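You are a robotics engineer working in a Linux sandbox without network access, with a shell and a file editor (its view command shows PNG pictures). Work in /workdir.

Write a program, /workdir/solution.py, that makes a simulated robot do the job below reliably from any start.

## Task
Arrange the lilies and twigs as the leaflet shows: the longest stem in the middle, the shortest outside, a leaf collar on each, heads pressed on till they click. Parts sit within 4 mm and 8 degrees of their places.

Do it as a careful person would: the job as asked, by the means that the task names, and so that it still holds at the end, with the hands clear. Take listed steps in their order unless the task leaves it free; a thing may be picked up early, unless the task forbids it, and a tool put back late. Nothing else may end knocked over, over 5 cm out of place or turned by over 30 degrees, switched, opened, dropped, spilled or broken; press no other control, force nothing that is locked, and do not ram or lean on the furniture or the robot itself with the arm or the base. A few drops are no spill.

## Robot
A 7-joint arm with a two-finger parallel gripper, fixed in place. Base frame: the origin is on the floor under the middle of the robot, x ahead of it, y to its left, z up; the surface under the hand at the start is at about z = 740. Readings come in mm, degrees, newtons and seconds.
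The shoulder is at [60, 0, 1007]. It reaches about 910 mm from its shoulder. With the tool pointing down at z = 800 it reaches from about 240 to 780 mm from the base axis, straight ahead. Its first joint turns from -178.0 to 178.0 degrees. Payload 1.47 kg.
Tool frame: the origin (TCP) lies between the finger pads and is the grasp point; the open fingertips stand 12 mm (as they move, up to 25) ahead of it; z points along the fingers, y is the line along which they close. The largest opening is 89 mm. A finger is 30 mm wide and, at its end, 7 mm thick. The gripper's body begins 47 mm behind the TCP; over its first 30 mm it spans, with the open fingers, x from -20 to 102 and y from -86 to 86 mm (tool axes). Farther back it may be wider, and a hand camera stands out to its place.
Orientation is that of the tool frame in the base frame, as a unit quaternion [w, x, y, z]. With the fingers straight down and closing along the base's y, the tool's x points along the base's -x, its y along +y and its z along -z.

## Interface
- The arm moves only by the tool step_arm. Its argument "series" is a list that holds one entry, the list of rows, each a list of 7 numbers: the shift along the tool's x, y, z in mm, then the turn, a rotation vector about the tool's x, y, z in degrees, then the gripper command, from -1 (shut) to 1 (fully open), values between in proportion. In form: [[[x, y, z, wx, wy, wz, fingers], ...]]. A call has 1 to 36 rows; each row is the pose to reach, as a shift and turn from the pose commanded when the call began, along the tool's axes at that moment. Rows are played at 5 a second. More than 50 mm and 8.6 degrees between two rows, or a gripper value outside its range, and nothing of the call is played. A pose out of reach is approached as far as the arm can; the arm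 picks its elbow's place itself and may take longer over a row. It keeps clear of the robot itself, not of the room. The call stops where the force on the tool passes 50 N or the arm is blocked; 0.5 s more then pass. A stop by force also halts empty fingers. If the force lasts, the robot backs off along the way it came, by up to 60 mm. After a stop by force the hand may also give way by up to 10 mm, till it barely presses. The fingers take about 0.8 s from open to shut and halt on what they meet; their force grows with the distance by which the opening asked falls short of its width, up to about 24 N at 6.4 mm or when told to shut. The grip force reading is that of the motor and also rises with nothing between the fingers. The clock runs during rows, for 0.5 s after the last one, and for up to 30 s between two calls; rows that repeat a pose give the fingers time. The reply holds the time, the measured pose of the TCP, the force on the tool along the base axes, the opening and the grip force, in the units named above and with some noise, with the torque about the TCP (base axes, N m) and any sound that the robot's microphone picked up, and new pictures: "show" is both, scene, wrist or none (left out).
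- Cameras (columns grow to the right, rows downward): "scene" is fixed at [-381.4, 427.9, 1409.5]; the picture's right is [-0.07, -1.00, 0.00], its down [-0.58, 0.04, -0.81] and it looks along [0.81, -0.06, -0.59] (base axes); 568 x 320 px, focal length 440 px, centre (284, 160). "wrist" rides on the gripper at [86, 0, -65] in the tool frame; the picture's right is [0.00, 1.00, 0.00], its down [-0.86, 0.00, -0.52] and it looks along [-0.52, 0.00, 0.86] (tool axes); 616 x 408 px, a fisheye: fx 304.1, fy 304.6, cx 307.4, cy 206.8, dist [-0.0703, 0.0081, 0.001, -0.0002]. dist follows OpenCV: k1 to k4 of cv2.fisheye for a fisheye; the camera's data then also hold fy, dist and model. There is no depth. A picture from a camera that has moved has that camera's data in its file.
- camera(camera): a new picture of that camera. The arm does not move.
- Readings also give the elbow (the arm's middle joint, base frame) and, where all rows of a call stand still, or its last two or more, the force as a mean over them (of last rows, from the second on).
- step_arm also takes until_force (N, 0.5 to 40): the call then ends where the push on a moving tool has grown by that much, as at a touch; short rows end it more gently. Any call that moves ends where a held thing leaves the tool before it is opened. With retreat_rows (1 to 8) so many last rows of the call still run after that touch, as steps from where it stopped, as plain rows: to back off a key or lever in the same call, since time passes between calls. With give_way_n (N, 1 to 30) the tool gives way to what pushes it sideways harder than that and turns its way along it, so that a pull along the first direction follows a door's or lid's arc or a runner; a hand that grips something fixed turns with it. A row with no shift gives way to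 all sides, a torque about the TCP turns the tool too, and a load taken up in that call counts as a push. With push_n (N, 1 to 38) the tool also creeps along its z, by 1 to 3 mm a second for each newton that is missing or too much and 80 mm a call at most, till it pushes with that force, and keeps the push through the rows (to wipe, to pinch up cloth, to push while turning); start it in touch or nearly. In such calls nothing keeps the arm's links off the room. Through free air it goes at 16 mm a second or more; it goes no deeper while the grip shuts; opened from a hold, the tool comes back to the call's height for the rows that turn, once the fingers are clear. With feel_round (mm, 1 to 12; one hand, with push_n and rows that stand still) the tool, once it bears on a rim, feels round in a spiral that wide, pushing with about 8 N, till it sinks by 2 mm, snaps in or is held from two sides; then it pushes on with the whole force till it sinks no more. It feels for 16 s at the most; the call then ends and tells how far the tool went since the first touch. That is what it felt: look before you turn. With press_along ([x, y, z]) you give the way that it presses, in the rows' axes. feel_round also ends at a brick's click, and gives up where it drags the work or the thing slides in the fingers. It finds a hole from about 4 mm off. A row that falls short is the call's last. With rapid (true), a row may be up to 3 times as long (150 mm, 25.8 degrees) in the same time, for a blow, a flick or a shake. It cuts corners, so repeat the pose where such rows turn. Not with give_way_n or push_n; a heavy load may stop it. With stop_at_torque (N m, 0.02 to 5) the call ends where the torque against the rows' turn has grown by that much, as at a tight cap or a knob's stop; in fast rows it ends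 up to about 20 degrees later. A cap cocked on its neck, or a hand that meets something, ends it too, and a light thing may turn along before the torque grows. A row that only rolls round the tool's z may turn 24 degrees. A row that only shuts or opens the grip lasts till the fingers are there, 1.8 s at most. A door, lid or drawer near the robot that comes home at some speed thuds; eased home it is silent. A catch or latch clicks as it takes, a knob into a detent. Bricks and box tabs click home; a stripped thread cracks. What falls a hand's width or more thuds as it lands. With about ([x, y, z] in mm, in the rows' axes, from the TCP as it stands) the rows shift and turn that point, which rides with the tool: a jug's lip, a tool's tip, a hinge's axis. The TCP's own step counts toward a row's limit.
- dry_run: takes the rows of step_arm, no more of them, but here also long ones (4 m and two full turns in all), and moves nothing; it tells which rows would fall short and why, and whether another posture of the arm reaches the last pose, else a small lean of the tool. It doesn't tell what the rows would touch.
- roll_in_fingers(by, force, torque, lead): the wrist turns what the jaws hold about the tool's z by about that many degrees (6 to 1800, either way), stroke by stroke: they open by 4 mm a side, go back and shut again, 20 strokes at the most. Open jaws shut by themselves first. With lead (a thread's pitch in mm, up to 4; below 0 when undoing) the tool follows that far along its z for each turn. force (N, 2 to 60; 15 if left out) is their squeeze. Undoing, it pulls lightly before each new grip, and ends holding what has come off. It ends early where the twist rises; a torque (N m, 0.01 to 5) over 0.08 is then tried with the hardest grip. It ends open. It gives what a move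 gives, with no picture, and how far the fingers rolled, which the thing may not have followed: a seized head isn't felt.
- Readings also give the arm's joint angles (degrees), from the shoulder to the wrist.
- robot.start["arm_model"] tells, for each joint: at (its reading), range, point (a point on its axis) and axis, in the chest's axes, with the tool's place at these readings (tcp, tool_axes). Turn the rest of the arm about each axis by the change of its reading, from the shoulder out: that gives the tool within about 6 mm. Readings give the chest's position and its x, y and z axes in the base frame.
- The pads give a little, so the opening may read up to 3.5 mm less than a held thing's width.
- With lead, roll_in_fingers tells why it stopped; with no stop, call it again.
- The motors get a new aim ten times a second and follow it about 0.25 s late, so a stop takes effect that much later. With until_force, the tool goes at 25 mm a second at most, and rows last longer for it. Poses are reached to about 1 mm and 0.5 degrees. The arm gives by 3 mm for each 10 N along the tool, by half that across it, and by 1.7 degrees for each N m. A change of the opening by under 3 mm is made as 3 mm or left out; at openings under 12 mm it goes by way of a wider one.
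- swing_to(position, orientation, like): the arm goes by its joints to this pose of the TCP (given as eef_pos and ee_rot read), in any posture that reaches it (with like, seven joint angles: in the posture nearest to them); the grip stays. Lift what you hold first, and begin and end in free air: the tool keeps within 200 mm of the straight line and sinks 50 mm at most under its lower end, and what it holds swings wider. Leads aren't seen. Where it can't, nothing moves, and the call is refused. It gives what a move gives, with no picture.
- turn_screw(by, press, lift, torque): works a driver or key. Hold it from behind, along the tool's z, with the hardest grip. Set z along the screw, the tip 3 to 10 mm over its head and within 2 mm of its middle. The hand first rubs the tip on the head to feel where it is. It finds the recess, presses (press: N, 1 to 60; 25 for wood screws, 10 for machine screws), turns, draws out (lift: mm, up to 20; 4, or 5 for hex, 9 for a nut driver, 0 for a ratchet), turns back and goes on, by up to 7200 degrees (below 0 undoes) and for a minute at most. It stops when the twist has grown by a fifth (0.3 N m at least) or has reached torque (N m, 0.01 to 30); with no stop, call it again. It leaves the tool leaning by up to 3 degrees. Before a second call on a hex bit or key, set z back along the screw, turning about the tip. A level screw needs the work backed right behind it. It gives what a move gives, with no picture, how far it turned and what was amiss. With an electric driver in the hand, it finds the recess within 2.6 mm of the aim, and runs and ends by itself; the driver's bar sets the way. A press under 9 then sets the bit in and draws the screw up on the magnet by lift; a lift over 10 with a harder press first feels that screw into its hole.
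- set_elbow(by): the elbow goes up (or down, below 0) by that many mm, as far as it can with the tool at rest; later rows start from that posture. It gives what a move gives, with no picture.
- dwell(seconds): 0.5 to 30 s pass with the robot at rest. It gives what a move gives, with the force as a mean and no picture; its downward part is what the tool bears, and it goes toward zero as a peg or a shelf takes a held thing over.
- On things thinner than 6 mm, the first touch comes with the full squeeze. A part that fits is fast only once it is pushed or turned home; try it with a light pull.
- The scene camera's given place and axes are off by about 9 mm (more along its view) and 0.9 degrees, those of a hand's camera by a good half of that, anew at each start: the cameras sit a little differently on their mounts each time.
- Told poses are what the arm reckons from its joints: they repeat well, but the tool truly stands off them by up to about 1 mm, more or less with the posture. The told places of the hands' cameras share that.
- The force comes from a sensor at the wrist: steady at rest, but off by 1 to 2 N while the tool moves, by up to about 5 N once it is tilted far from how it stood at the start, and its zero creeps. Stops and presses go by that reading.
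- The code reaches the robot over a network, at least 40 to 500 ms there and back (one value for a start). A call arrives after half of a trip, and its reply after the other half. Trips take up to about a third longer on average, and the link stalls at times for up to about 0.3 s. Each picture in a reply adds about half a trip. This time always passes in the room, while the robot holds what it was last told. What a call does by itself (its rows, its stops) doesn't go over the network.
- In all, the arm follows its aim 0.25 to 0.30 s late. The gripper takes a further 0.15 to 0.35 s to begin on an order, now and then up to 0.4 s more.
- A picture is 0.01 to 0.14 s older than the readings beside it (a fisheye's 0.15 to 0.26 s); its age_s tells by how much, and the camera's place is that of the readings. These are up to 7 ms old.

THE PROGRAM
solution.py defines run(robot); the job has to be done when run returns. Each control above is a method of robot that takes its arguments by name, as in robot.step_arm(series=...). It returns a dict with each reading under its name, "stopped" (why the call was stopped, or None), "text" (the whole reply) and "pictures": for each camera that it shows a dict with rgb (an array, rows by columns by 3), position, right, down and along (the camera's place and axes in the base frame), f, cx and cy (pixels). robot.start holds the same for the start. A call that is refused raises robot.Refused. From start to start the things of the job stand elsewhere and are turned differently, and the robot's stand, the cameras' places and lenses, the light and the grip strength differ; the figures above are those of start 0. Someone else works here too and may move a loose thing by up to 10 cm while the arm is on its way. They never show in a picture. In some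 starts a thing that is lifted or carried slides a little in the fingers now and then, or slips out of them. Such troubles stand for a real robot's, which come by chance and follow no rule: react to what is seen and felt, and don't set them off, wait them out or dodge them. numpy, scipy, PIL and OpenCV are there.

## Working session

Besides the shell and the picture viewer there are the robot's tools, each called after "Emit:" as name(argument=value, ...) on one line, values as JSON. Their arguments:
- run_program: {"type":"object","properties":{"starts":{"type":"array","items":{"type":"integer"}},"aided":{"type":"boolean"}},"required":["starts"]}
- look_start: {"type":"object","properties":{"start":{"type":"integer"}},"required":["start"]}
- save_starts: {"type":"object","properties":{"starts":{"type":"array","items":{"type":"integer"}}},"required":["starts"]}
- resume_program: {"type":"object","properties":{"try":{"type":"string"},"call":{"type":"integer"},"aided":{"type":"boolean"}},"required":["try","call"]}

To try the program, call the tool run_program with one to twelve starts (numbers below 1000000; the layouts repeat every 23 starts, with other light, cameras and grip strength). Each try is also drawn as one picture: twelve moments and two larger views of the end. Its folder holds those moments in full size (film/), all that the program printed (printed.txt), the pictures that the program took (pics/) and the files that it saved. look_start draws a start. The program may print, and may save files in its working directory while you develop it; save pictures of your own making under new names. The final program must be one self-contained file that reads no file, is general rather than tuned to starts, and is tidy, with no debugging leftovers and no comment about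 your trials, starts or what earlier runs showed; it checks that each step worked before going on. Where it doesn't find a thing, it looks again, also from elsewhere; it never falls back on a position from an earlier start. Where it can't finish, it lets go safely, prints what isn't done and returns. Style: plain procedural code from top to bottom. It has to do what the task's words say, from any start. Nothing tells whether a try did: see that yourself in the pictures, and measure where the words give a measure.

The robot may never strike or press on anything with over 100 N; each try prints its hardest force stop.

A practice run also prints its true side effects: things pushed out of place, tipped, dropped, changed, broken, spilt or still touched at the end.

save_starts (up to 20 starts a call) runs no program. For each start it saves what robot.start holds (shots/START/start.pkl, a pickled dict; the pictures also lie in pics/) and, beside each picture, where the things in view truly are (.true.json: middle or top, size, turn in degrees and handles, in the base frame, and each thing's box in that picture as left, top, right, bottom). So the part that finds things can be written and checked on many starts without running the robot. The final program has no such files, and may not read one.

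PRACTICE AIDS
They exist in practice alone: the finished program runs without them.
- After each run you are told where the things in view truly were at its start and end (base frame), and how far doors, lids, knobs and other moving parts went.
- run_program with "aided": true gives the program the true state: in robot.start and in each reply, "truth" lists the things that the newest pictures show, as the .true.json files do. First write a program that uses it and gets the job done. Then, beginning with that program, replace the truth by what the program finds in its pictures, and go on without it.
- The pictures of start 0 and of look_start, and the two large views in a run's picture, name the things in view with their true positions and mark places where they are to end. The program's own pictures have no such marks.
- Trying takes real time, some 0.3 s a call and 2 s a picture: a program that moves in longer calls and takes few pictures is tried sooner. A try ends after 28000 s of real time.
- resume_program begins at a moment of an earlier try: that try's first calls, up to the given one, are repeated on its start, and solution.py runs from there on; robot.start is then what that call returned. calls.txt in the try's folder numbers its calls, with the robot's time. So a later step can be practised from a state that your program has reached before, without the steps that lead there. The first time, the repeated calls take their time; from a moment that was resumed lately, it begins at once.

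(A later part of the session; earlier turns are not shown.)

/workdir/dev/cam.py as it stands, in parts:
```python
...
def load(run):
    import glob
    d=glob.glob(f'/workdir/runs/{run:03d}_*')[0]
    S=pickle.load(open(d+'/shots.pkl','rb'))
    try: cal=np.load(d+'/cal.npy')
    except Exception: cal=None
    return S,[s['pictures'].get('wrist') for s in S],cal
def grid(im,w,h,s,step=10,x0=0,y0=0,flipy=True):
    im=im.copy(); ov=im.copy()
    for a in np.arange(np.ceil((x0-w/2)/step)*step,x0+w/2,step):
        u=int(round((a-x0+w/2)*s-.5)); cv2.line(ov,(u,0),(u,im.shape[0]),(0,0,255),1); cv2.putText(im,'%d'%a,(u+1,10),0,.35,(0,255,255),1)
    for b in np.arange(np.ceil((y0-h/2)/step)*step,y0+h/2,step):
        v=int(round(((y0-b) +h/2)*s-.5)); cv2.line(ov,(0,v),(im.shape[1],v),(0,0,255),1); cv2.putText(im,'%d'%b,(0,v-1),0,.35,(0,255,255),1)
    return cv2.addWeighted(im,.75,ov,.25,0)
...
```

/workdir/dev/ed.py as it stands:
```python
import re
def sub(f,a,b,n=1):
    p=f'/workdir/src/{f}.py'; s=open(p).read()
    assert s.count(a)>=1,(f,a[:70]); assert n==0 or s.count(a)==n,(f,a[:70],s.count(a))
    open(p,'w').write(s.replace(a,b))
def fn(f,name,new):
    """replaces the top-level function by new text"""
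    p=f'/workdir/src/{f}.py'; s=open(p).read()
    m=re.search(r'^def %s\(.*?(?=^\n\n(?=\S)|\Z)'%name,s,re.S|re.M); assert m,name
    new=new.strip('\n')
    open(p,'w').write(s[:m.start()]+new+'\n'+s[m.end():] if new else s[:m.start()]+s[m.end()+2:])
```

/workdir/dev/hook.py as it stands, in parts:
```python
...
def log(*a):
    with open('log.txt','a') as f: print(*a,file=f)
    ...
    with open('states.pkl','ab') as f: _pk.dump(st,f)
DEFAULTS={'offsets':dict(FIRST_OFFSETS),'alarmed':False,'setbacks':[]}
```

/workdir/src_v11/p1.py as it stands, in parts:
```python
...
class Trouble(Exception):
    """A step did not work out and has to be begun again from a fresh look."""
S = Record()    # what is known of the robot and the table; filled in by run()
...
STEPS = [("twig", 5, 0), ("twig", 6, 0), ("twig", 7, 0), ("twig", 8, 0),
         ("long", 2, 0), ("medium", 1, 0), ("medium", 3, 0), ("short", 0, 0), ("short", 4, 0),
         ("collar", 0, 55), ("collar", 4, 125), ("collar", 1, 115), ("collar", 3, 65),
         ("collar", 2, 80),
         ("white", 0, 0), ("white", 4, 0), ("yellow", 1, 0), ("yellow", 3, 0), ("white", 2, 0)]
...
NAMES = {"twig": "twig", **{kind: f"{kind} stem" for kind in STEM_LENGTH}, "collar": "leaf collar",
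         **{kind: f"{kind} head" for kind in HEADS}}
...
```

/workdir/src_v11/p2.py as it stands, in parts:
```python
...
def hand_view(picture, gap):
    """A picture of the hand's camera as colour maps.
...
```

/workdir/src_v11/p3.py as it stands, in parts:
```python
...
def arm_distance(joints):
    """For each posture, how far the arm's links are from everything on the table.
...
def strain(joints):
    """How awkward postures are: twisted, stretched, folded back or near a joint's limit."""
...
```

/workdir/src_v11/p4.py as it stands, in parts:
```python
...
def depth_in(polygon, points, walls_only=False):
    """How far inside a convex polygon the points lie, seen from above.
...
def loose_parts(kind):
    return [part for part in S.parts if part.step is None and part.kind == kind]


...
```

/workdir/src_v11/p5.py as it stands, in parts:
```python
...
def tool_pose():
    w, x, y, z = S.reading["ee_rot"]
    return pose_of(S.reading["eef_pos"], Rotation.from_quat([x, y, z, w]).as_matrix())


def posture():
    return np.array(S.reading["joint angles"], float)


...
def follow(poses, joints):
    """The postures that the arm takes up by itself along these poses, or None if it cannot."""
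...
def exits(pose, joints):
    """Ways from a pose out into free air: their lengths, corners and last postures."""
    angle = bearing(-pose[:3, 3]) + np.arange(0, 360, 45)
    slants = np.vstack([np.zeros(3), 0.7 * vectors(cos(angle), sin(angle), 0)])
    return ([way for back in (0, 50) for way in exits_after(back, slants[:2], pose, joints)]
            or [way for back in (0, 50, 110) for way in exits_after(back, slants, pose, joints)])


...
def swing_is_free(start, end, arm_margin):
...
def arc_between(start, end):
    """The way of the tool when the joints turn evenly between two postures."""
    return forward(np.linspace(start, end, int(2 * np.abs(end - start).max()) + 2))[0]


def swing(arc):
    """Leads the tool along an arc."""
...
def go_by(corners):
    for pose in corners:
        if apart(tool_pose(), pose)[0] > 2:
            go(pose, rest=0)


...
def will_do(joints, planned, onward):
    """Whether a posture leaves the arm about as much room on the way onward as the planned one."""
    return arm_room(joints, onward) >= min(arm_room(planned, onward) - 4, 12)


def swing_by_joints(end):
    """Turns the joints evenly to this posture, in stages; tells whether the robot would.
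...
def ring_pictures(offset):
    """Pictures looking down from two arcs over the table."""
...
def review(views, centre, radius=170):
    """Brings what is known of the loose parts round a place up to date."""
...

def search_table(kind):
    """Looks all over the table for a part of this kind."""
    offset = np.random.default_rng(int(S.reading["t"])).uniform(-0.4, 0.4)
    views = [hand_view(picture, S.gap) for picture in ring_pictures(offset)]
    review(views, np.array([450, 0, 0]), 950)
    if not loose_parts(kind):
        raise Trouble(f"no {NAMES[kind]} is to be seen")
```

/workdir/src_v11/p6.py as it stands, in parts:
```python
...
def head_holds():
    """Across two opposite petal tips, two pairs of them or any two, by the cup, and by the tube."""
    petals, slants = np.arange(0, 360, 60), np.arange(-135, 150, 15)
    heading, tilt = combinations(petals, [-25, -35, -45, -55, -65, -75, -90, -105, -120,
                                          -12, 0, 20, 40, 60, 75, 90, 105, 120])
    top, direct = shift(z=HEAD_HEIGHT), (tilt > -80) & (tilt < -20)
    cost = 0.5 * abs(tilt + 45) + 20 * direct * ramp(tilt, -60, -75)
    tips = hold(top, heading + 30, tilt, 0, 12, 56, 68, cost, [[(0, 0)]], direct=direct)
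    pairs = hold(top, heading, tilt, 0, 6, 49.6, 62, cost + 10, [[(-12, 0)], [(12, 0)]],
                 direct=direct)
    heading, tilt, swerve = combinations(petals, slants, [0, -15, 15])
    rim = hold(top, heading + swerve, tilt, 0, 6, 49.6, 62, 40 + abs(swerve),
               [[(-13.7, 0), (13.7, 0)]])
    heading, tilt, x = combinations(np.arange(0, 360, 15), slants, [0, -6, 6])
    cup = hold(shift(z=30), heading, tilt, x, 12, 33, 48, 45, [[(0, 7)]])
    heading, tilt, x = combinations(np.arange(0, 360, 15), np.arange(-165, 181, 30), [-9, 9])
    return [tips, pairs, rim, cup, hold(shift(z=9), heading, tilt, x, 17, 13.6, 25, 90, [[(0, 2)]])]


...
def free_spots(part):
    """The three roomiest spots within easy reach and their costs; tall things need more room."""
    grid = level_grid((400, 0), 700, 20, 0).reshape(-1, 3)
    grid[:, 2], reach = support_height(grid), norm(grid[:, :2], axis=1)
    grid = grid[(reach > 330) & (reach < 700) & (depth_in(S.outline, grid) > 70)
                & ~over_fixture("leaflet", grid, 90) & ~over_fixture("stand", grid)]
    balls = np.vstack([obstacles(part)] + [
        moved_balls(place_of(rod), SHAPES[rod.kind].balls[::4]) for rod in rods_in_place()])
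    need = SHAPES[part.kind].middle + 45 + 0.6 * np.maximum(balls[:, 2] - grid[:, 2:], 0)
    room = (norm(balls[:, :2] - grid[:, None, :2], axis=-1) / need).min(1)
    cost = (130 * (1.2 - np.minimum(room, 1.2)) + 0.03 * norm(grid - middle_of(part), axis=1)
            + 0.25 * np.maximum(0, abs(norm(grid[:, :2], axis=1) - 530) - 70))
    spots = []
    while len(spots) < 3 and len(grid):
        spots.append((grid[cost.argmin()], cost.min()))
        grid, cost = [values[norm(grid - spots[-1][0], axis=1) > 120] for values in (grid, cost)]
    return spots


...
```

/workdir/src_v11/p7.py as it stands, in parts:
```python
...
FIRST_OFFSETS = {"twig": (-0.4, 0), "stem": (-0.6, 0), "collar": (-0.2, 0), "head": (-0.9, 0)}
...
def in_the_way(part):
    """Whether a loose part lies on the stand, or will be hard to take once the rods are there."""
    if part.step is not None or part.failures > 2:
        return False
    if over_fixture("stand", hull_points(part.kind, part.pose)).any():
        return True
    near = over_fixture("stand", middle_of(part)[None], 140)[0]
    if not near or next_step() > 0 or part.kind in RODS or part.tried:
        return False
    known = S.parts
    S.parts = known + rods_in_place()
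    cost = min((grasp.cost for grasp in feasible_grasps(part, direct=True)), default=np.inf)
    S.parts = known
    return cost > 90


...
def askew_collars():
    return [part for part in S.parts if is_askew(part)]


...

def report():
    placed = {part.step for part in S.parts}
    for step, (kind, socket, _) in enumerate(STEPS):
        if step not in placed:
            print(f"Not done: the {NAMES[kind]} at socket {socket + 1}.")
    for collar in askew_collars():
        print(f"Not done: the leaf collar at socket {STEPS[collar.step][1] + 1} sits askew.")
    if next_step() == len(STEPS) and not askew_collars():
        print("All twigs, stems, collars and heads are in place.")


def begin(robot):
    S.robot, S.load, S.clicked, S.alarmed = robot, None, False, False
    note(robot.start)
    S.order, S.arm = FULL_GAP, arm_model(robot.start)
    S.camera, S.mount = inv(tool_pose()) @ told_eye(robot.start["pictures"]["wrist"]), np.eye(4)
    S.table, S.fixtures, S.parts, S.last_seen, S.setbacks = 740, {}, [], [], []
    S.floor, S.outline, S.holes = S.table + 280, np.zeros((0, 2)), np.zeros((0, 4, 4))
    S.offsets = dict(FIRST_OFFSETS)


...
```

```bash
cd /workdir && cp -r src src_v11b && python - <<'EOF'
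exec(open('/workdir/dev/ed.py').read())
fn('p5','route','''def free_swing(ways_in):
    """The shortest pair of a way out from here and one of the ways in that a free swing joins,
    and the margin that the arm keeps in it; or None."""
    ways_out = exits(tool_pose(), posture())
    if not ways_out:
        return None
    margin = min(15, arm_distance(np.array([way[2] for way in ways_out])).max() - 3)
    pairs = sorted(product(ways_out, ways_in), key=lambda pair: pair[0][0] + pair[1][0])
    return next(((*pair, margin) for pair in pairs[:150]
                 if swing_is_free(pair[0][2], pair[1][2], margin)), None)


def route(goal, joints, onward):
    """Rises as little as is needed, swings over and comes down at the goal, if there is a way.

    Where the arm would not by itself take up a posture fit for the way onward, it is led to one.
    As it picks its own posture in rising, the swing is checked again before it begins."""
    ways_in = exits(goal, joints)
    for _ in range(3):
        found = free_swing(ways_in)
        if found is None:
            break
        (_, out, start), (_, back, end), margin = found
        go_by(out)
        arc, corners = arc_between(start, end), [*back[::-1], goal]
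        postures = follow(np.vstack([arc[::4], *map(line, corners, corners[1:])]), posture())
        if (postures is not None and (np.abs(postures[:, [0, 2]]) < [104, 80]).all()
                and arm_distance(postures).min() >= min(margin, 5)
                and np.diff(strain(np.array([joints, postures[-1]]))) < 18
                and will_do(postures[-1], joints, onward)):
            swing(arc)
        elif not swing_is_free(posture(), end, margin - 3):
            log('swing not free', start, posture())  #D
            continue
        elif not swing_by_joints(end):
            break
        go_by(corners[1:])
        return True
    return False
''')
fn('p5','search_table','''def search_table(kind):
    """Looks all over the table for a part of this kind, again and again from other places."""
    for offset in (0.2, -0.2, 0.4, 0, -0.4, 0.3, -0.1):
        views = [hand_view(picture, S.gap) for picture in ring_pictures(offset)]
        review(views, np.array([450, 0, 0]), 950)
        if loose_parts(kind):
            return
    S.not_found.add(kind)
    raise Trouble(f"no {NAMES[kind]} is to be seen")
''')
fn('p7','next_step','''def open_steps():
    return sorted(set(range(len(STEPS))) - {part.step for part in S.parts})


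def next_step():
    """The first step still to do, passing over sockets for which a part is not to be found."""
    held = S.load.kind if S.load else None
    waiting = {socket for kind, socket, _ in (STEPS[step] for step in open_steps())
               if kind in S.not_found and kind != held and not loose_parts(kind)}
    return min((step for step in open_steps() if STEPS[step][1] not in waiting), default=len(STEPS))
''')
fn('p7','report','''def report():
    for kind, socket, _ in (STEPS[step] for step in open_steps()):
        print(f"Not done: the {NAMES[kind]} at socket {socket + 1}.")
    for collar in askew_collars():
        print(f"Not done: the leaf collar at socket {STEPS[collar.step][1] + 1} sits askew.")
    if not open_steps() and not askew_collars():
        print("All twigs, stems, collars and heads are in place.")
''')
sub('p7','''    S.offsets = dict(FIRST_OFFSETS)
''','''    S.offsets, S.not_found = dict(FIRST_OFFSETS), set()
''')
sub('p6','''x, 12, 33, 48, 45, [[(0, 7)]])''','''x, 12, 33, 48, 70, [[(0, 7)]])''')
sub('p6','''    """The three roomiest spots within easy reach and their costs; tall things need more room."""''','''    """The three roomiest spots within easy reach and well inside the table's edge, and their costs.

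    Tall things need more room round them."""''')
sub('p6','''            + 0.25 * np.maximum(0, abs(norm(grid[:, :2], axis=1) - 530) - 70))''','''            + 0.25 * np.maximum(0, abs(norm(grid[:, :2], axis=1) - 530) - 70)
            + 0.4 * np.maximum(0, 170 - depth_in(S.outline, grid)))''')
EOF
grep -n "islice" src/*.py; sed -i "s/DEFAULTS={'offsets'/DEFAULTS={'not_found':set(),'offsets'/" dev/hook.py; grep -n "def missing" -A12 src/p*.py; grep -n "def loose_parts" -A4 src/p*.py
```

```text
src/p1.py:8:from itertools import islice, product
src/p4.py:298:def missing(kind):
src/p4.py-299-    known = S.parts + [S.load] * bool(S.load)
src/p4.py-300-    return sum(step[0] == kind for step in STEPS) - sum(part.kind == kind for part in known)
src/p4.py-301-
src/p4.py-302-
src/p4.py-303-# What is searched for, the plainest first: kinds, upright, colour, heights, and the blob's size.
src/p4.py-304-SEARCHES = [(("twig",), True, BARK, (12, 25, 35, 52, 68), 1.5),
src/p4.py-305-            (tuple(STEM_LENGTH), True, GREEN, (12, 25, 35, 45, 58), 1.5),
src/p4.py-306-            (("yellow",), False, YELLOW, (18, 30, 46), 10),
src/p4.py-307-            (("white",), False, WHITE, (18, 30, 46), 10),
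src/p4.py-308-            (("collar",), True, GREEN, (8,), 3),
src/p4.py-309-            (("white",), False, GREEN, (8,), 3),
src/p4.py-310-            (("collar",), False, GREEN, (8,), 3),
src/p4.py:289:def loose_parts(kind):
src/p4.py-290-    return [part for part in S.parts if part.step is None and part.kind == kind]
src/p4.py-291-
src/p4.py-292-
src/p4.py-293-def lose(part):
```

```bash
cd /workdir && cat src/p4.py | sed -n 50,380p
```

```text
def support_height(points, margin=0):
    """The height of what lies under these points."""
    height = np.full(points.shape[:-1], float(S.table))
    for name in set(S.fixtures) - {"leaflet"}:
        height[over_fixture(name, points, margin)] = S.table + HEIGHTS[name]
    return height


def find_fixture(name, views, centre, radius, needed=0.4):
    """The pose of the board, the rack, the stand or the leaflet, or None."""
    colour, rise, box = {"board": (WOOD, 12, FOOTPRINTS[name]),
                         "rack": (WOOD, 30, FOOTPRINTS[name]),
                         "stand": (THING, 30, FOOTPRINTS[name]),
                         "leaflet": (THING, 0, (-210, 0, 210, 70))}[name]
    grid = level_grid(centre, radius + 240, 6, S.table + rise)
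    shown = seen_colour(views, grid, colour, unseen=0.4) - 0.4
    shown[depth_in(S.outline, grid) < 10] = -0.2
    for other in set(S.fixtures) - {name}:
        shown[over_fixture(other, grid, 8)] = -0.2
    cells, best = level_grid((0, 0), 240, 6, 0), (-np.inf, None)
    for yaw in range(0, 360 if name == "leaflet" else 180, 5):
        local = apply(turn(z=-yaw), cells)
        inside = in_rectangle(local, box)
        band = in_rectangle(local, box, 24) & ~inside
        if name == "leaflet":
            band &= local[..., 1] < box[3]
        score = cv2.filter2D(shown, -1, inside / inside.sum() - band / band.sum())[40:-40, 40:-40]
        if score.max() > best[0]:
            x, y, _ = grid[40:-40, 40:-40].reshape(-1, 3)[score.argmax()]
            best = score.max(), shift(x, y, S.table) @ turn(z=yaw)
    views = best_views(views, best[1][:3, 3], 6)
    if not views:
        return None
    poses = [fit(SHAPES[name], best[1] @ turn(z=flip), views, (5, 5, 0, 0, 0, 2))
             for flip in ((0, 180) if name in ("stand", "board") else (0,))]
    scores = np.array([match(SHAPES[name], pose, views)[0] for pose in poses])
    if scores.max() < needed:
        return None
    if name == "board":
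        pegs = PEGS[:, None] + vectors(*combinations([-2, 0, 2], [-2, 0, 2], [-2]))
        scores = [np.median(seen_colour(views, apply(pose, pegs), BARK).max(1)) for pose in poses]
    return poses[np.argmax(scores)]


def place_of(part):
    """The pose of a part; one that is in place rides with the stand."""
    return part.pose if part.step is None else S.fixtures["stand"] @ part.pose


def carry(parts, change):
    for part in parts:
        part.pose = change @ part.pose


def middle_of(part):
    return point_of(place_of(part), z=SHAPES[part.kind].middle)


def hull_points(kind, pose):
    balls = SHAPES[kind].balls
    return apply(pose, (balls[:, None, :3] + balls[:, None, 3:] * np.vstack(
        [np.eye(3), -np.eye(3)])).reshape(-1, 3))


def without(views, parts):
    """The views with these parts marked as unknown."""
    return [blank_out(view, [hull_points(part.kind, place_of(part)) for part in parts])
            for view in views]


def pieces_of(kind, pose):
    """Convex point sets that together cover a part closely, each with its colour."""
    if kind in RODS:
        return [(hull_points(kind, pose), BARK if kind == "twig" else GREEN)]
    return [(apply(pose, patch), GREEN if colour == PLANT else colour)
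            for patch, colour in SHAPES[kind].patches]


def unconfused(views, part):
    """The views with what of other parts hides this one, or has its colour, marked as unknown."""
    colours, middle = {colour for _, colour in pieces_of(part.kind, np.eye(4))}, middle_of(part)
    pieces = [piece for other in all_but(part) for piece in pieces_of(other.kind, place_of(other))]

    def confusing(eye):
        distance = norm(middle - eye[:3, 3])
        return [points for points, colour in pieces if apply(inv(eye), points)[:, 2].min() > 0
                and (colour in colours or norm(points - eye[:3, 3], axis=1).min() < distance)]

    return [blank_out(view, confusing(eye_of(view))) for view in views]


def all_but(part):
    return [other for other in S.parts if other is not part]


def can_rest(kind, pose):
    """Whether a part could rest like this: in a hole of the rack, or on something but not in it."""
    if shape_at(kind, pose) is not SHAPES[kind]:
        offsets = (S.fixtures["rack"] @ S.holes - pose)[:, :2, 3]
        return len(S.holes) < len(SOCKETS) or norm(offsets, axis=1).min() < 9
    balls = moved_balls(pose, SHAPES[kind].balls)
    height = (balls[:, 2] - balls[:, 3] - support_height(balls[:, :3])).min()
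    return -8 < height < (100 if over_fixture("stand", balls[:, :3], 30).any() else 20)


def settled(kind, pose):
    """A lying rod or head as it would rest on what is under it; a head rests on two petals."""
    shape = SHAPES[kind]
    if kind in HEADS:
        pose = pose @ turn(z=bearing(pose[2, :3]) % 60 - 30)
    balls = moved_balls(pose, shape.balls)
    along = shape.balls[:, 2] - shape.middle
    axis = point_of(pose, z=shape.middle)[2] + along * pose[2, 2]
    needed = support_height(balls[:, :3]) + balls[:, 3] + axis - balls[:, 2]
    slopes = np.linspace(-0.4, 0.4, 161)
    heights = (needed - np.outer(slopes, along)).max(1)
    x, y, _ = middle = point_of(pose, z=shape.middle)
    tip = np.degrees(np.arcsin(slopes[heights.argmin()]) - np.arcsin(pose[2, 2]))
    return (shift(x, y, heights.min()) @ turn(*(tip * unit(np.cross(pose[:3, 2], UP))))
            @ pose_of(-middle) @ pose)


def refit_lying(kind, pose, views):
    """Fits a lying rod or head again from how it would rest, if the views agree with that."""
    shape, rest = SHAPES[kind], settled(kind, pose)
    if kind in HEADS:
        rest, slack = fit(shape, rest, views, (1.5, 1.5, 1, 2, 2, 4), 12), 0.015
    elif apart(pose @ shift(z=shape.middle), rest @ shift(z=shape.middle))[0] < 4:
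        level = shift(z=shape.middle) @ turn(z=bearing(rest[2, :3]))
        rest, slack = fit(shape, rest, views, (0, 1.5, 1.5, 1.5, 0, 0), 8, pivot=level), 0.06
    else:
        return pose
    return rest if match(shape, rest, views)[0] > match(shape, pose, views)[0] - slack else pose


def twig_guesses(pose, views):
    """The likeliest poses of a twig that lies along the line of this pose.

    It looks much the same when it is shifted by a bud or two, or turned end for end."""
    shape, offsets, guesses = SHAPES["twig"], np.arange(-60, 61, 2), []
    for flip in (0, 180):
        poses = (pose @ shift(z=shape.middle + offsets) @ turn(x=flip)
                 @ turn(z=np.arange(0, 360, 20))[:, None] @ shift(z=-shape.middle))
        scores = np.array([sum(np.nansum(contrast(shape, view, row, row, row[30]) - 0.25, 1)
                               for view in views) for row in poses])
        for _ in range(2):
            spin, k = np.unravel_index(scores.argmax(), scores.shape)
            guesses.append(poses[spin, k])
            scores[:, abs(offsets - offsets[k]) < 10] = -np.inf
    return guesses


def refit(kind, pose, views, spread=3.0, lean=6.0):
    """The pose of a part that is roughly known, and how well it matches there."""
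    shape, slide, lying, rough = shape_at(kind, pose), 1, abs(pose[2, 2]) < 0.4, spread > 1.5
    if shape is not SHAPES[kind] and over_fixture("rack", pose[None, :3, 3])[0]:
        x, y, _ = point_of(pose, z=shape.middle + 15)
        pose = shift(x, y, S.table + HEIGHTS["rack"] - RACK_DEPTH) @ turn(z=bearing(pose[:3, 0]))
        slide, lean = 0, 0.6
    elif kind in RODS:
        lean /= 3
    if rough:
        spreads = (spread, spread, spread * slide, lean, lean, 0 if kind in RODS else 12)
        pose = fit(shape, pose, views, spreads, 7, band=3)
        spread, lean = 1.5, lean / 2 if slide else lean
    spreads = (spread, spread, spread * slide, lean, lean, 0 if kind in STEM_LENGTH else 8)
    guesses, results = [pose], []
    if kind == "twig" and lying and rough:
        guesses = twig_guesses(pose, views)
    elif kind == "twig" and not lying:
        spins = pose @ turn(z=np.arange(0, 360, 15))
        guesses = [max(spins, key=lambda trial: match(shape, trial, views)[0])]
    for pose in guesses:
        pose = fit(shape, pose, views, spreads, 12, trust=0.0005 if slide else 0.003)
        if lying and kind != "collar":
            pose = refit_lying(kind, pose, views)
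        results.append((pose, match(shape, pose, views)[0]))
    return max(results, key=lambda result: result[1])


def resting_axes(kind, upright):
    """The ways in which a part may be turned where it rests."""
    if kind in RODS and upright:
        return np.eye(4)[None]
    if kind in RODS:
        yaw, tilt = combinations(np.arange(0, 360, 5), [78, 90, 102])
        return turn(z=yaw) @ turn(y=tilt)
    if kind == "collar" and upright:
        return turn(z=np.arange(0, 180, 15))
    if kind == "collar":
        yaw, roll, tilt = combinations(np.arange(0, 360, 20), [-18, 0, 18], [85, 172])
        return turn(z=yaw) @ turn(y=roll) @ turn(x=tilt)
    yaw, tilt = combinations(np.arange(0, 360, 15), [60, 76])
    axes = np.vstack([turn(z=yaw) @ turn(y=tilt), turn(x=[0, 180])])
    return np.vstack([axes, axes @ turn(z=30)])


def identify(kind, upright, colour, spot, views):
    """The best pose for a part of this kind that shows this colour at this spot, and its match."""
    shape, steps = shape_at(kind, resting_axes(kind, upright)[0]), np.arange(-2, 3)
    if kind in RODS:
        along = [RACK_DEPTH + 35] if upright else np.arange(0, 2 * shape.middle, 5)
        offsets = shift(*combinations([-2, 0, 2], [-2, 0, 2], along))
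    elif colour == GREEN:
        offsets = shift(*combinations(2.5 * steps, 2.5 * steps, 8 + 2.5 * steps))
    else:
        offsets = shift(*combinations(4 * steps, 4 * steps, 44 + 4 * steps))
    trials = []
    for rest in pose_of(spot) @ resting_axes(kind, upright):
        poses = rest @ inv(offsets)
        about = poses[len(poses) // 2]
        score = sum(np.nansum(contrast(shape, view, poses, poses, about, 2.5) - 0.25, 1)
                    for view in views[:4])
        trials.append((score.max(), poses[score.argmax()]))
    trials.sort(key=lambda trial: -trial[0])
    return max((refit(kind, pose, views) for _, pose in trials[:2]), key=lambda result: result[1])


def credit(kind, pose, views):
    """The most that a match at this pose may count: nothing if the part could not lie like this
    or is mostly out of view, and little for a lying twig that shows no buds."""
    shape = shape_at(kind, pose)
    if not can_rest(kind, pose) or match(shape, pose, views)[1] < 0.25:
        return 0
    score, seen = match(SHAPES["buds"], pose, views) if shape is SHAPES["twig"] else (1, 1)
    return 1.5 * score * (seen > 0.3)


def stem_kind(spot, views):
    """Which of the stems stands at this spot over the rack, by the height at which green ends."""
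    def step_at_top(kind):
        top = S.table + HEIGHTS["rack"] - RACK_DEPTH + STEM_LENGTH[kind]
        points = vectors(spot[0], spot[1], top + np.array([[-15, -10, -5, 7, 11, 15]]))
        return sum(np.nan_to_num(sample(view, apply(inv(eye_of(view)), points), [GREEN] * 6)
                                 @ [1, 1, 1, -1, -1, -1])[0] for view in views)
    return max(STEM_LENGTH, key=step_at_top)


def loose_parts(kind):
    return [part for part in S.parts if part.step is None and part.kind == kind]


def lose(part):
    S.parts.remove(part)
    S.last_seen.append((part.kind, middle_of(part)))


def missing(kind):
    known = S.parts + [S.load] * bool(S.load)
    return sum(step[0] == kind for step in STEPS) - sum(part.kind == kind for part in known)


# What is searched for, the plainest first: kinds, upright, colour, heights, and the blob's size.
SEARCHES = [(("twig",), True, BARK, (12, 25, 35, 52, 68), 1.5),
            (tuple(STEM_LENGTH), True, GREEN, (12, 25, 35, 45, 58), 1.5),
            (("yellow",), False, YELLOW, (18, 30, 46), 10),
            (("white",), False, WHITE, (18, 30, 46), 10),
            (("collar",), True, GREEN, (8,), 3),
            (("white",), False, GREEN, (8,), 3),
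            (("collar",), False, GREEN, (8,), 3),
            (("collar",), False, GREEN, (21,), 3),
            (("twig",), False, BARK, (5,), 1.5),
            *[((kind,), False, GREEN, (4,), 1.5) for kind in STEM_LENGTH]]


def blobs(views, grid, wanted, colour, rises, size):
    """How much a blob of this colour and size stands out over each cell, and at what height."""
    shown = np.zeros(grid.shape[:2] + (len(rises),), np.float32)
    cells = cv2.dilate(wanted.astype(np.uint8), np.ones((25, 25))) > 0
    shown[cells] = seen_colour(views, grid[cells][:, None] + np.outer(rises, UP), colour)
    if colour in (WHITE, YELLOW):
        shown = cv2.morphologyEx(shown, cv2.MORPH_CLOSE, np.ones((7, 7)))
    near, around = [cv2.GaussianBlur(shown, (0, 0), blur + size / 3) for blur in (0, 8)]
    shown = (near - around).reshape(grid.shape[:2] + (-1,)) * wanted[..., None]
    if colour in (WHITE, YELLOW):
        return shown.max(-1), np.array(rises)[shown.argmax(-1)]
    return shown.mean(-1), np.full(wanted.shape, rises[len(rises) // 2])


def streaks(shown):
    """What of a map lies on straight lines."""
    cells = apply(turn(z=np.arange(0, 180, 12))[:, None], level_grid((0, 0), 8, 1, 0))
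    along, across = cells[..., 0], cells[..., 1]
    kernels = ramp(abs(across), 1, 0) * (abs(along) < 8)
    return np.max([cv2.filter2D(shown, -1, kernel / kernel.sum()) for kernel in kernels], 0)


def find_parts(views, centre, radius):
    """Searches the views round this place for all parts whose whereabouts are not known."""
    grid = level_grid(centre, radius + 40, 3, 0)
    grid[..., 2] = support_height(grid)
    wanted = (depth_in(S.outline, grid) > -10) & (norm((grid - centre)[..., :2], axis=-1) < radius)
    wanted &= ~over_fixture("leaflet", grid) & (norm(grid[..., :2], axis=-1) < 980)
    views, doubtful = without(views, S.parts), []
    for kinds, upright, colour, rises, size in SEARCHES:
        cells = wanted & over_fixture("rack", grid) if upright and kinds[0] in RODS else wanted
        if not any(map(missing, kinds)) or not cells.any():
            continue
        shown, height = blobs(views, grid, cells, colour, rises, size)
        lying_rod, failures = kinds[0] in RODS and not upright, 0
        if lying_rod:
            shown = np.minimum(shown, 1.3 * streaks(shown))
        while any(map(missing, kinds)) and shown.max() > 0.25 and failures < 6 + 3 * lying_rod:
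            cell = np.unravel_index(shown.argmax(), shown.shape)
            spot = grid[cell] + height[cell] * UP
            shown[norm(grid - grid[cell], axis=-1) < 10 + 2 * size] = 0
            near = best_views(views, spot, 5)
            if not near or seen_colour(views, spot + size * np.eye(3)[None], colour).max() < 0.3:
                continue
            kind = stem_kind(spot, best_views(views, spot, 8)) if len(kinds) > 1 else kinds[0]
            pose, score = identify(kind, upright, colour, spot, near)
            log('  found', kind, upright, spot, '%.2f' % score, pose[:3, 2])  #D
            score = min(score, credit(kind, pose, near))
            part = Record(kind=kind, pose=pose, step=None, failures=0, tried=[], score=score)
            if score > SURE_MATCH[kind] and missing(kind):
                S.parts.append(part)
                views = without(views, [part])
            else:
                doubtful.append(part)
                failures += 1 if score < GOOD_MATCH[kind] else 0.5
                if lying_rod and score < POOR_MATCH:
                    shown[cKDTree(hull_points(kind, pose)[:, :2]).query(grid[..., :2])[0] < 5] = 0
    for part in sorted(doubtful, key=lambda part: -part.score):
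        near = best_views(views, middle_of(part), 5)
        score, seen = match(shape_at(part.kind, part.pose), part.pose, near)
        if missing(part.kind) and min(score, part.score) > FAIR_MATCH and seen > 0.3:
            S.parts.append(part)
            views = without(views, [part])
```

```bash
cd /workdir && sed -i 's/from itertools import islice, product/from itertools import product/' src/p1.py && python build.py && python dev/lint.py | grep -v "unused local"; awk 'length>100 && !/#D/' src/*.py | head; (timeout 560 python dev/t23.py 21 2>&1 | tail -8 | cut -c1-200)
```

```text
2780 lines
unused ['DEFAULTS', 'log_grasps', 'run', 'stem_shape']
                                                                                                      ~~~~^^
  File "/workdir/src/p7.py", line 594, in work
    while tries[step := next_step()] < 25:
                        ~~~~~~~~~^^
  File "/workdir/src/p7.py", line 559, in next_step
    if kind in S.not_found and kind != held and not loose_parts(kind)}
               ^^^^^^^^^^^
AttributeError: 'Record' object has no attribute 'not_found'
```

```bash
cd /workdir && grep -n "offsets" dev/t23.py | head -3; sed -i 's/S\.offsets *=/S.not_found=set(); S.offsets=/' dev/t23.py; grep -n "not_found" dev/t23.py | cut -c1-200; (timeout 560 python dev/t23.py 21 2>&1 | tail -8 | cut -c1-200)
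```

```text
83:    S.robot=Robot(); S.width=0; S.order=FULL_GAP; S.clicked=False; S.alarmed=False; S.setbacks=[]; S.last_seen=[]; S.offsets=dict(FIRST_OFFSETS); S.mount=np.eye(4); N.calls=N.untwist=0; N.least=99
83:    S.robot=Robot(); S.width=0; S.order=FULL_GAP; S.clicked=False; S.alarmed=False; S.setbacks=[]; S.last_seen=[]; S.not_found=set(); S.offsets=dict(FIRST_OFFSETS); S.mount=np.eye(4); N.calls=N.unt
21 OK [0 aside white] [0 aside white] [13 aside collar] calls 595 U 6 arm 12 t127
```

Emit:
run_program(starts=[205,186,188,189,190,191])

```text
start 205: the program ran to its end; ended at 2005 s after 752 calls; force stops 0; side effects: none; picture: runs/037_start205/film.png
truly, at the start (base frame, mm): wooden flower stand middle [293.0, 441.0, 773.0], turned -42.0 degrees; short green stem middle [-31.0, 590.0, 796.0], turned -33.0 degrees; green leaf collar middle [221.0, 315.0, 755.0], turned 122.0 degrees; medium green stem middle [2.0, 640.0, 808.0], turned -33.0 degrees; green leaf collar middle [412.0, 162.0, 767.0], turned -60.0 degrees; long green stem middle [52.0, 607.0, 821.0], turned -33.0 degrees; green leaf collar middle [500.0, 223.0, 767.0], turned 144.0 degrees; medium green stem middle [69.0, 524.0, 808.0], turned -33.0 degrees; green leaf collar middle [452.0, 57.0, 747.0], turned 119.0 degrees; short green stem middle [19.0, 557.0, 796.0], turned -33.0 degrees; green leaf collar middle [605.0, 419.0, 755.0], turned 139.0 degrees; brown willow twig middle [57.0, 695.0, 852.0], turned -33.0 degrees; brown willow twig middle [133.0, 645.0, 852.0], turned -33.0 degrees; brown willow twig middle [101.0, 761.0, 852.0], turned -33.0 degrees; brown willow twig middle [176.0, 712.0, 852.0], turned -33.0 degrees; white lily head middle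 [325.0, 297.0, 755.0], turned -85.0 degrees
truly, at the end (base frame, mm): wooden flower stand middle [293.0, 441.0, 773.0], turned -42.0 degrees; green leaf collar middle [222.0, 475.0, 866.0], turned -107.0 degrees; medium green stem middle [331.0, 376.0, 840.0], turned -76.0 degrees; green leaf collar middle [334.0, 373.0, 866.0], turned 23.0 degrees; long green stem middle [278.0, 425.0, 853.0], turned -75.0 degrees; green leaf collar middle [384.0, 329.0, 840.0], turned 84.0 degrees; medium green stem middle [225.0, 473.0, 840.0], turned -16.0 degrees; green leaf collar middle [277.0, 425.0, 891.0], turned -142.0 degrees; green leaf collar middle [172.0, 520.0, 840.0], turned 13.0 degrees; brown willow twig middle [352.0, 449.0, 883.0], turned 60.0 degrees; brown willow twig middle [236.0, 552.0, 882.0], turned -41.0 degrees; brown willow twig middle [409.0, 395.0, 882.0], turned -149.0 degrees; brown willow twig middle [293.0, 501.0, 883.0], turned 63.0 degrees; white lily head middle [164.0, 527.0, 895.0], turned -106.0 degrees; yellow lily head middle [340.0, 369.0, 921.0], turned 78.0 degrees; white lily head middle [392.0, 321.0, 895.0], turned -105.0 degrees
All twigs, stems, collars and heads are in place.

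start 186: the program ran to its end; ended at 2015 s after 704 calls; force stops 0; side effects: none; picture: runs/037_start186/film.png
truly, at the start (base frame, mm): wooden flower stand middle [527.0, 343.0, 773.0], turned 164.0 degrees; short green stem middle [98.0, 500.0, 796.0], turned -68.0 degrees; green leaf collar middle [444.0, 187.0, 755.0], turned 164.0 degrees; medium green stem middle [154.0, 522.0, 808.0], turned -68.0 degrees; green leaf collar middle [614.0, -114.0, 749.0], turned 67.0 degrees; long green stem middle [176.0, 466.0, 821.0], turned -68.0 degrees; green leaf collar middle [608.0, -71.0, 767.0], turned 19.0 degrees; medium green stem middle [142.0, 388.0, 808.0], turned -68.0 degrees; green leaf collar middle [435.0, 66.0, 755.0], turned -38.0 degrees; short green stem middle [120.0, 444.0, 796.0], turned -68.0 degrees; green leaf collar middle [858.0, 152.0, 755.0], turned -78.0 degrees; brown willow twig middle [231.0, 534.0, 852.0], turned -69.0 degrees; brown willow twig middle [264.0, 450.0, 852.0], turned -69.0 degrees; brown willow twig middle [304.0, 563.0, 852.0], turned -69.0 degrees; brown willow twig middle [338.0, 480.0, 852.0], turned -69.0 degrees; white lily head middle [887.0, -19.0, 755.0], turned -119.0 degrees
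truly, at the end (base frame, mm): wooden flower stand middle [527.0, 343.0, 773.0], turned 164.0 degrees; green leaf collar middle [398.0, 404.0, 840.0], turned -72.0 degrees; medium green stem middle [602.0, 344.0, 840.0], turned -95.0 degrees; green leaf collar middle [533.0, 364.0, 891.0], turned -117.0 degrees; long green stem middle [533.0, 364.0, 853.0], turned -86.0 degrees; green leaf collar middle [606.0, 342.0, 866.0], turned -81.0 degrees; green leaf collar middle [670.0, 324.0, 840.0], turned -135.0 degrees; green leaf collar middle [461.0, 385.0, 866.0], turned -133.0 degrees; brown willow twig middle [551.0, 289.0, 883.0], turned 165.0 degrees; brown willow twig middle [475.0, 312.0, 883.0], turned -4.0 degrees; brown willow twig middle [627.0, 268.0, 882.0], turned 164.0 degrees; brown willow twig middle [402.0, 334.0, 882.0], turned -178.0 degrees; white lily head middle [533.0, 363.0, 947.0], turned -135.0 degrees; yellow lily head middle [454.0, 387.0, 921.0], turned -78.0 degrees; white lily head middle [386.0, 408.0, 895.0], turned 46.0 degrees; yellow lily head middle [613.0, 340.0, 921.0], turned -77.0 degrees
All twigs, stems, collars and heads are in place.

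start 188: the program ran to its end; ended at 1607 s after 601 calls; force stops 0; side effects: none; picture: runs/037_start188/film.png
truly, at the start (base frame, mm): wooden flower stand middle [437.0, -43.0, 773.0], turned -90.0 degrees; short green stem middle [320.0, 370.0, 796.0], turned -105.0 degrees; green leaf collar middle [326.0, -177.0, 755.0], turned 159.0 degrees; medium green stem middle [378.0, 355.0, 808.0], turned -105.0 degrees; green leaf collar middle [403.0, -517.0, 755.0], turned -15.0 degrees; long green stem middle [363.0, 297.0, 821.0], turned -105.0 degrees; green leaf collar middle [527.0, -86.0, 755.0], turned -95.0 degrees; medium green stem middle [290.0, 254.0, 808.0], turned -105.0 degrees; green leaf collar middle [319.0, -440.0, 767.0], turned 16.0 degrees; short green stem middle [305.0, 312.0, 796.0], turned -105.0 degrees; green leaf collar middle [588.0, -289.0, 755.0], turned 97.0 degrees; brown willow twig middle [447.0, 319.0, 852.0], turned -105.0 degrees; brown willow twig middle [425.0, 232.0, 852.0], turned -105.0 degrees; brown willow twig middle [524.0, 299.0, 852.0], turned -105.0 degrees; brown willow twig middle [502.0, 212.0, 852.0], turned -105.0 degrees; white lily head middle [223.0, -101.0, 753.0], turned 54.0 degrees
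truly, at the end (base frame, mm): wooden flower stand middle [437.0, -43.0, 773.0], turned -90.0 degrees; green leaf collar middle [415.0, -44.0, 891.0], turned -10.0 degrees; medium green stem middle [415.0, 28.0, 840.0], turned -149.0 degrees; green leaf collar middle [414.0, 32.0, 866.0], turned -154.0 degrees; long green stem middle [414.0, -43.0, 853.0], turned -149.0 degrees; green leaf collar middle [414.0, 99.0, 840.0], turned -35.0 degrees; medium green stem middle [415.0, -116.0, 840.0], turned -146.0 degrees; green leaf collar middle [415.0, -120.0, 866.0], turned 157.0 degrees; green leaf collar middle [416.0, -186.0, 840.0], turned 35.0 degrees; brown willow twig middle [481.0, -3.0, 883.0], turned 140.0 degrees; brown willow twig middle [482.0, -160.0, 882.0], turned 124.0 degrees; brown willow twig middle [482.0, -84.0, 883.0], turned 126.0 degrees; brown willow twig middle [481.0, 74.0, 882.0], turned -101.0 degrees; white lily head middle [415.0, -43.0, 947.0], turned 35.0 degrees; yellow lily head middle [415.0, 39.0, 921.0], turned -29.0 degrees; white lily head middle [415.0, -198.0, 895.0], turned -91.0 degrees
All twigs, stems, collars and heads are in place.

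start 189: the program ran to its end; ended at 1692 s after 583 calls; force stops 0; side effects: none; picture: runs/037_start189/film.png
truly, at the start (base frame, mm): wooden flower stand middle [364.0, -133.0, 773.0], turned -69.0 degrees; short green stem middle [356.0, 280.0, 796.0], turned -108.0 degrees; green leaf collar middle [445.0, -648.0, 755.0], turned -84.0 degrees; medium green stem middle [413.0, 262.0, 808.0], turned -108.0 degrees; green leaf collar middle [569.0, -228.0, 755.0], turned 89.0 degrees; long green stem middle [395.0, 204.0, 821.0], turned -108.0 degrees; green leaf collar middle [298.0, -465.0, 755.0], turned 41.0 degrees; medium green stem middle [319.0, 165.0, 808.0], turned -108.0 degrees; green leaf collar middle [644.0, -493.0, 755.0], turned -22.0 degrees; short green stem middle [337.0, 223.0, 796.0], turned -108.0 degrees; green leaf collar middle [599.0, -147.0, 755.0], turned 23.0 degrees; brown willow twig middle [480.0, 223.0, 852.0], turned -108.0 degrees; brown willow twig middle [453.0, 137.0, 852.0], turned -108.0 degrees; brown willow twig middle [556.0, 199.0, 852.0], turned -108.0 degrees; brown willow twig middle [529.0, 113.0, 852.0], turned -108.0 degrees; white lily head middle [590.0, -335.0, 756.0], turned -58.0 degrees
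truly, at the end (base frame, mm): wooden flower stand middle [364.0, -133.0, 773.0], turned -69.0 degrees; green leaf collar middle [370.0, -212.0, 866.0], turned -4.0 degrees; medium green stem middle [318.0, -73.0, 840.0], turned -170.0 degrees; green leaf collar middle [343.0, -140.0, 891.0], turned 8.0 degrees; long green stem middle [343.0, -141.0, 853.0], turned -179.0 degrees; green leaf collar middle [393.0, -274.0, 840.0], turned 54.0 degrees; medium green stem middle [368.0, -208.0, 840.0], turned -177.0 degrees; green leaf collar middle [317.0, -70.0, 866.0], turned -136.0 degrees; short green stem middle [392.0, -271.0, 827.0], turned 48.0 degrees; green leaf collar middle [294.0, -8.0, 840.0], turned -14.0 degrees; brown willow twig middle [446.0, -227.0, 882.0], turned 103.0 degrees; brown willow twig middle [392.0, -80.0, 883.0], turned -58.0 degrees; brown willow twig middle [420.0, -155.0, 883.0], turned -67.0 degrees; brown willow twig middle [364.0, -8.0, 882.0], turned -38.0 degrees; white lily head middle [343.0, -140.0, 947.0], turned -24.0 degrees; yellow lily head middle [314.0, -63.0, 921.0], turned 171.0 degrees
All twigs, stems, collars and heads are in place.

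start 190: the program ran to its end; ended at 2075 s after 725 calls; force stops 0; side effects: none; picture: runs/037_start190/film.png
truly, at the start (base frame, mm): wooden flower stand middle [445.0, 390.0, 773.0], turned -41.0 degrees; short green stem middle [86.0, 549.0, 796.0], turned -54.0 degrees; green leaf collar middle [308.0, 327.0, 755.0], turned 114.0 degrees; medium green stem middle [134.0, 585.0, 808.0], turned -54.0 degrees; green leaf collar middle [537.0, 181.0, 767.0], turned -148.0 degrees; long green stem middle [169.0, 536.0, 821.0], turned -54.0 degrees; green leaf collar middle [562.0, 425.0, 755.0], turned 143.0 degrees; medium green stem middle [157.0, 453.0, 808.0], turned -54.0 degrees; green leaf collar middle [414.0, 143.0, 755.0], turned 2.0 degrees; short green stem middle [121.0, 501.0, 796.0], turned -54.0 degrees; green leaf collar middle [802.0, 278.0, 755.0], turned -151.0 degrees; brown willow twig middle [205.0, 616.0, 852.0], turned -54.0 degrees; brown willow twig middle [259.0, 544.0, 852.0], turned -54.0 degrees; brown willow twig middle [269.0, 663.0, 852.0], turned -54.0 degrees; brown willow twig middle [323.0, 591.0, 852.0], turned -54.0 degrees; white lily head middle [579.0, 81.0, 767.0], turned 44.0 degrees
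truly, at the end (base frame, mm): wooden flower stand middle [445.0, 390.0, 773.0], turned -41.0 degrees; green leaf collar middle [373.0, 423.0, 866.0], turned -106.0 degrees; green leaf collar middle [488.0, 324.0, 866.0], turned -157.0 degrees; long green stem middle [431.0, 373.0, 853.0], turned -80.0 degrees; green leaf collar middle [324.0, 467.0, 840.0], turned 14.0 degrees; green leaf collar middle [537.0, 280.0, 840.0], turned -95.0 degrees; green leaf collar middle [431.0, 374.0, 891.0], turned -141.0 degrees; brown willow twig middle [505.0, 397.0, 883.0], turned -8.0 degrees; brown willow twig middle [386.0, 500.0, 882.0], turned -63.0 degrees; brown willow twig middle [562.0, 346.0, 882.0], turned -76.0 degrees; brown willow twig middle [445.0, 450.0, 883.0], turned -6.0 degrees; white lily head middle [546.0, 272.0, 895.0], turned 139.0 degrees; yellow lily head middle [493.0, 320.0, 921.0], turned -162.0 degrees; white lily head middle [430.0, 373.0, 947.0], turned -160.0 degrees; yellow lily head middle [368.0, 428.0, 921.0], turned 78.0 degrees; white lily head middle [315.0, 475.0, 895.0], turned 79.0 degrees
All twigs, stems, collars and heads are in place.

start 191: the program ran to its end; ended at 1839 s after 703 calls; force stops 0; side effects: none; picture: runs/037_start191/film.png
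truly, at the start (base frame, mm): wooden flower stand middle [484.0, -197.0, 773.0], turned -91.0 degrees; short green stem middle [442.0, 217.0, 796.0], turned -111.0 degrees; green leaf collar middle [379.0, -356.0, 755.0], turned -57.0 degrees; medium green stem middle [498.0, 195.0, 808.0], turned -111.0 degrees; green leaf collar middle [344.0, -293.0, 755.0], turned -1.0 degrees; long green stem middle [476.0, 139.0, 821.0], turned -111.0 degrees; green leaf collar middle [425.0, -459.0, 767.0], turned 171.0 degrees; medium green stem middle [398.0, 105.0, 808.0], turned -111.0 degrees; green leaf collar middle [326.0, -491.0, 755.0], turned -43.0 degrees; short green stem middle [420.0, 161.0, 796.0], turned -111.0 degrees; green leaf collar middle [636.0, -426.0, 755.0], turned -26.0 degrees; brown willow twig middle [563.0, 151.0, 852.0], turned -111.0 degrees; brown willow twig middle [530.0, 67.0, 852.0], turned -111.0 degrees; brown willow twig middle [637.0, 122.0, 852.0], turned -111.0 degrees; brown willow twig middle [604.0, 39.0, 852.0], turned -111.0 degrees; white lily head middle [339.0, -692.0, 755.0], turned 1.0 degrees
truly, at the end (base frame, mm): wooden flower stand middle [485.0, -197.0, 773.0], turned -91.0 degrees; green leaf collar middle [461.0, -273.0, 866.0], turned -27.0 degrees; green leaf collar middle [462.0, -196.0, 891.0], turned -11.0 degrees; long green stem middle [462.0, -196.0, 853.0], turned -127.0 degrees; green leaf collar middle [463.0, -121.0, 866.0], turned -157.0 degrees; green leaf collar middle [464.0, -55.0, 840.0], turned 146.0 degrees; green leaf collar middle [460.0, -339.0, 840.0], turned -146.0 degrees; brown willow twig middle [529.0, -237.0, 883.0], turned -60.0 degrees; brown willow twig middle [530.0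, -157.0, 883.0], turned -58.0 degrees; brown willow twig middle [530.0, -81.0, 882.0], turned -43.0 degrees; brown willow twig middle [526.0, -315.0, 882.0], turned 110.0 degrees; white lily head middle [464.0, -43.0, 895.0], turned -149.0 degrees; yellow lily head middle [461.0, -280.0, 921.0], turned 29.0 degrees; white lily head middle [460.0, -196.0, 947.0], turned -152.0 degrees; yellow lily head middle [464.0, -114.0, 921.0], turned 28.0 degrees; white lily head middle [459.0, -351.0, 895.0], turned 150.0 degrees
All twigs, stems, collars and heads are in place.
```

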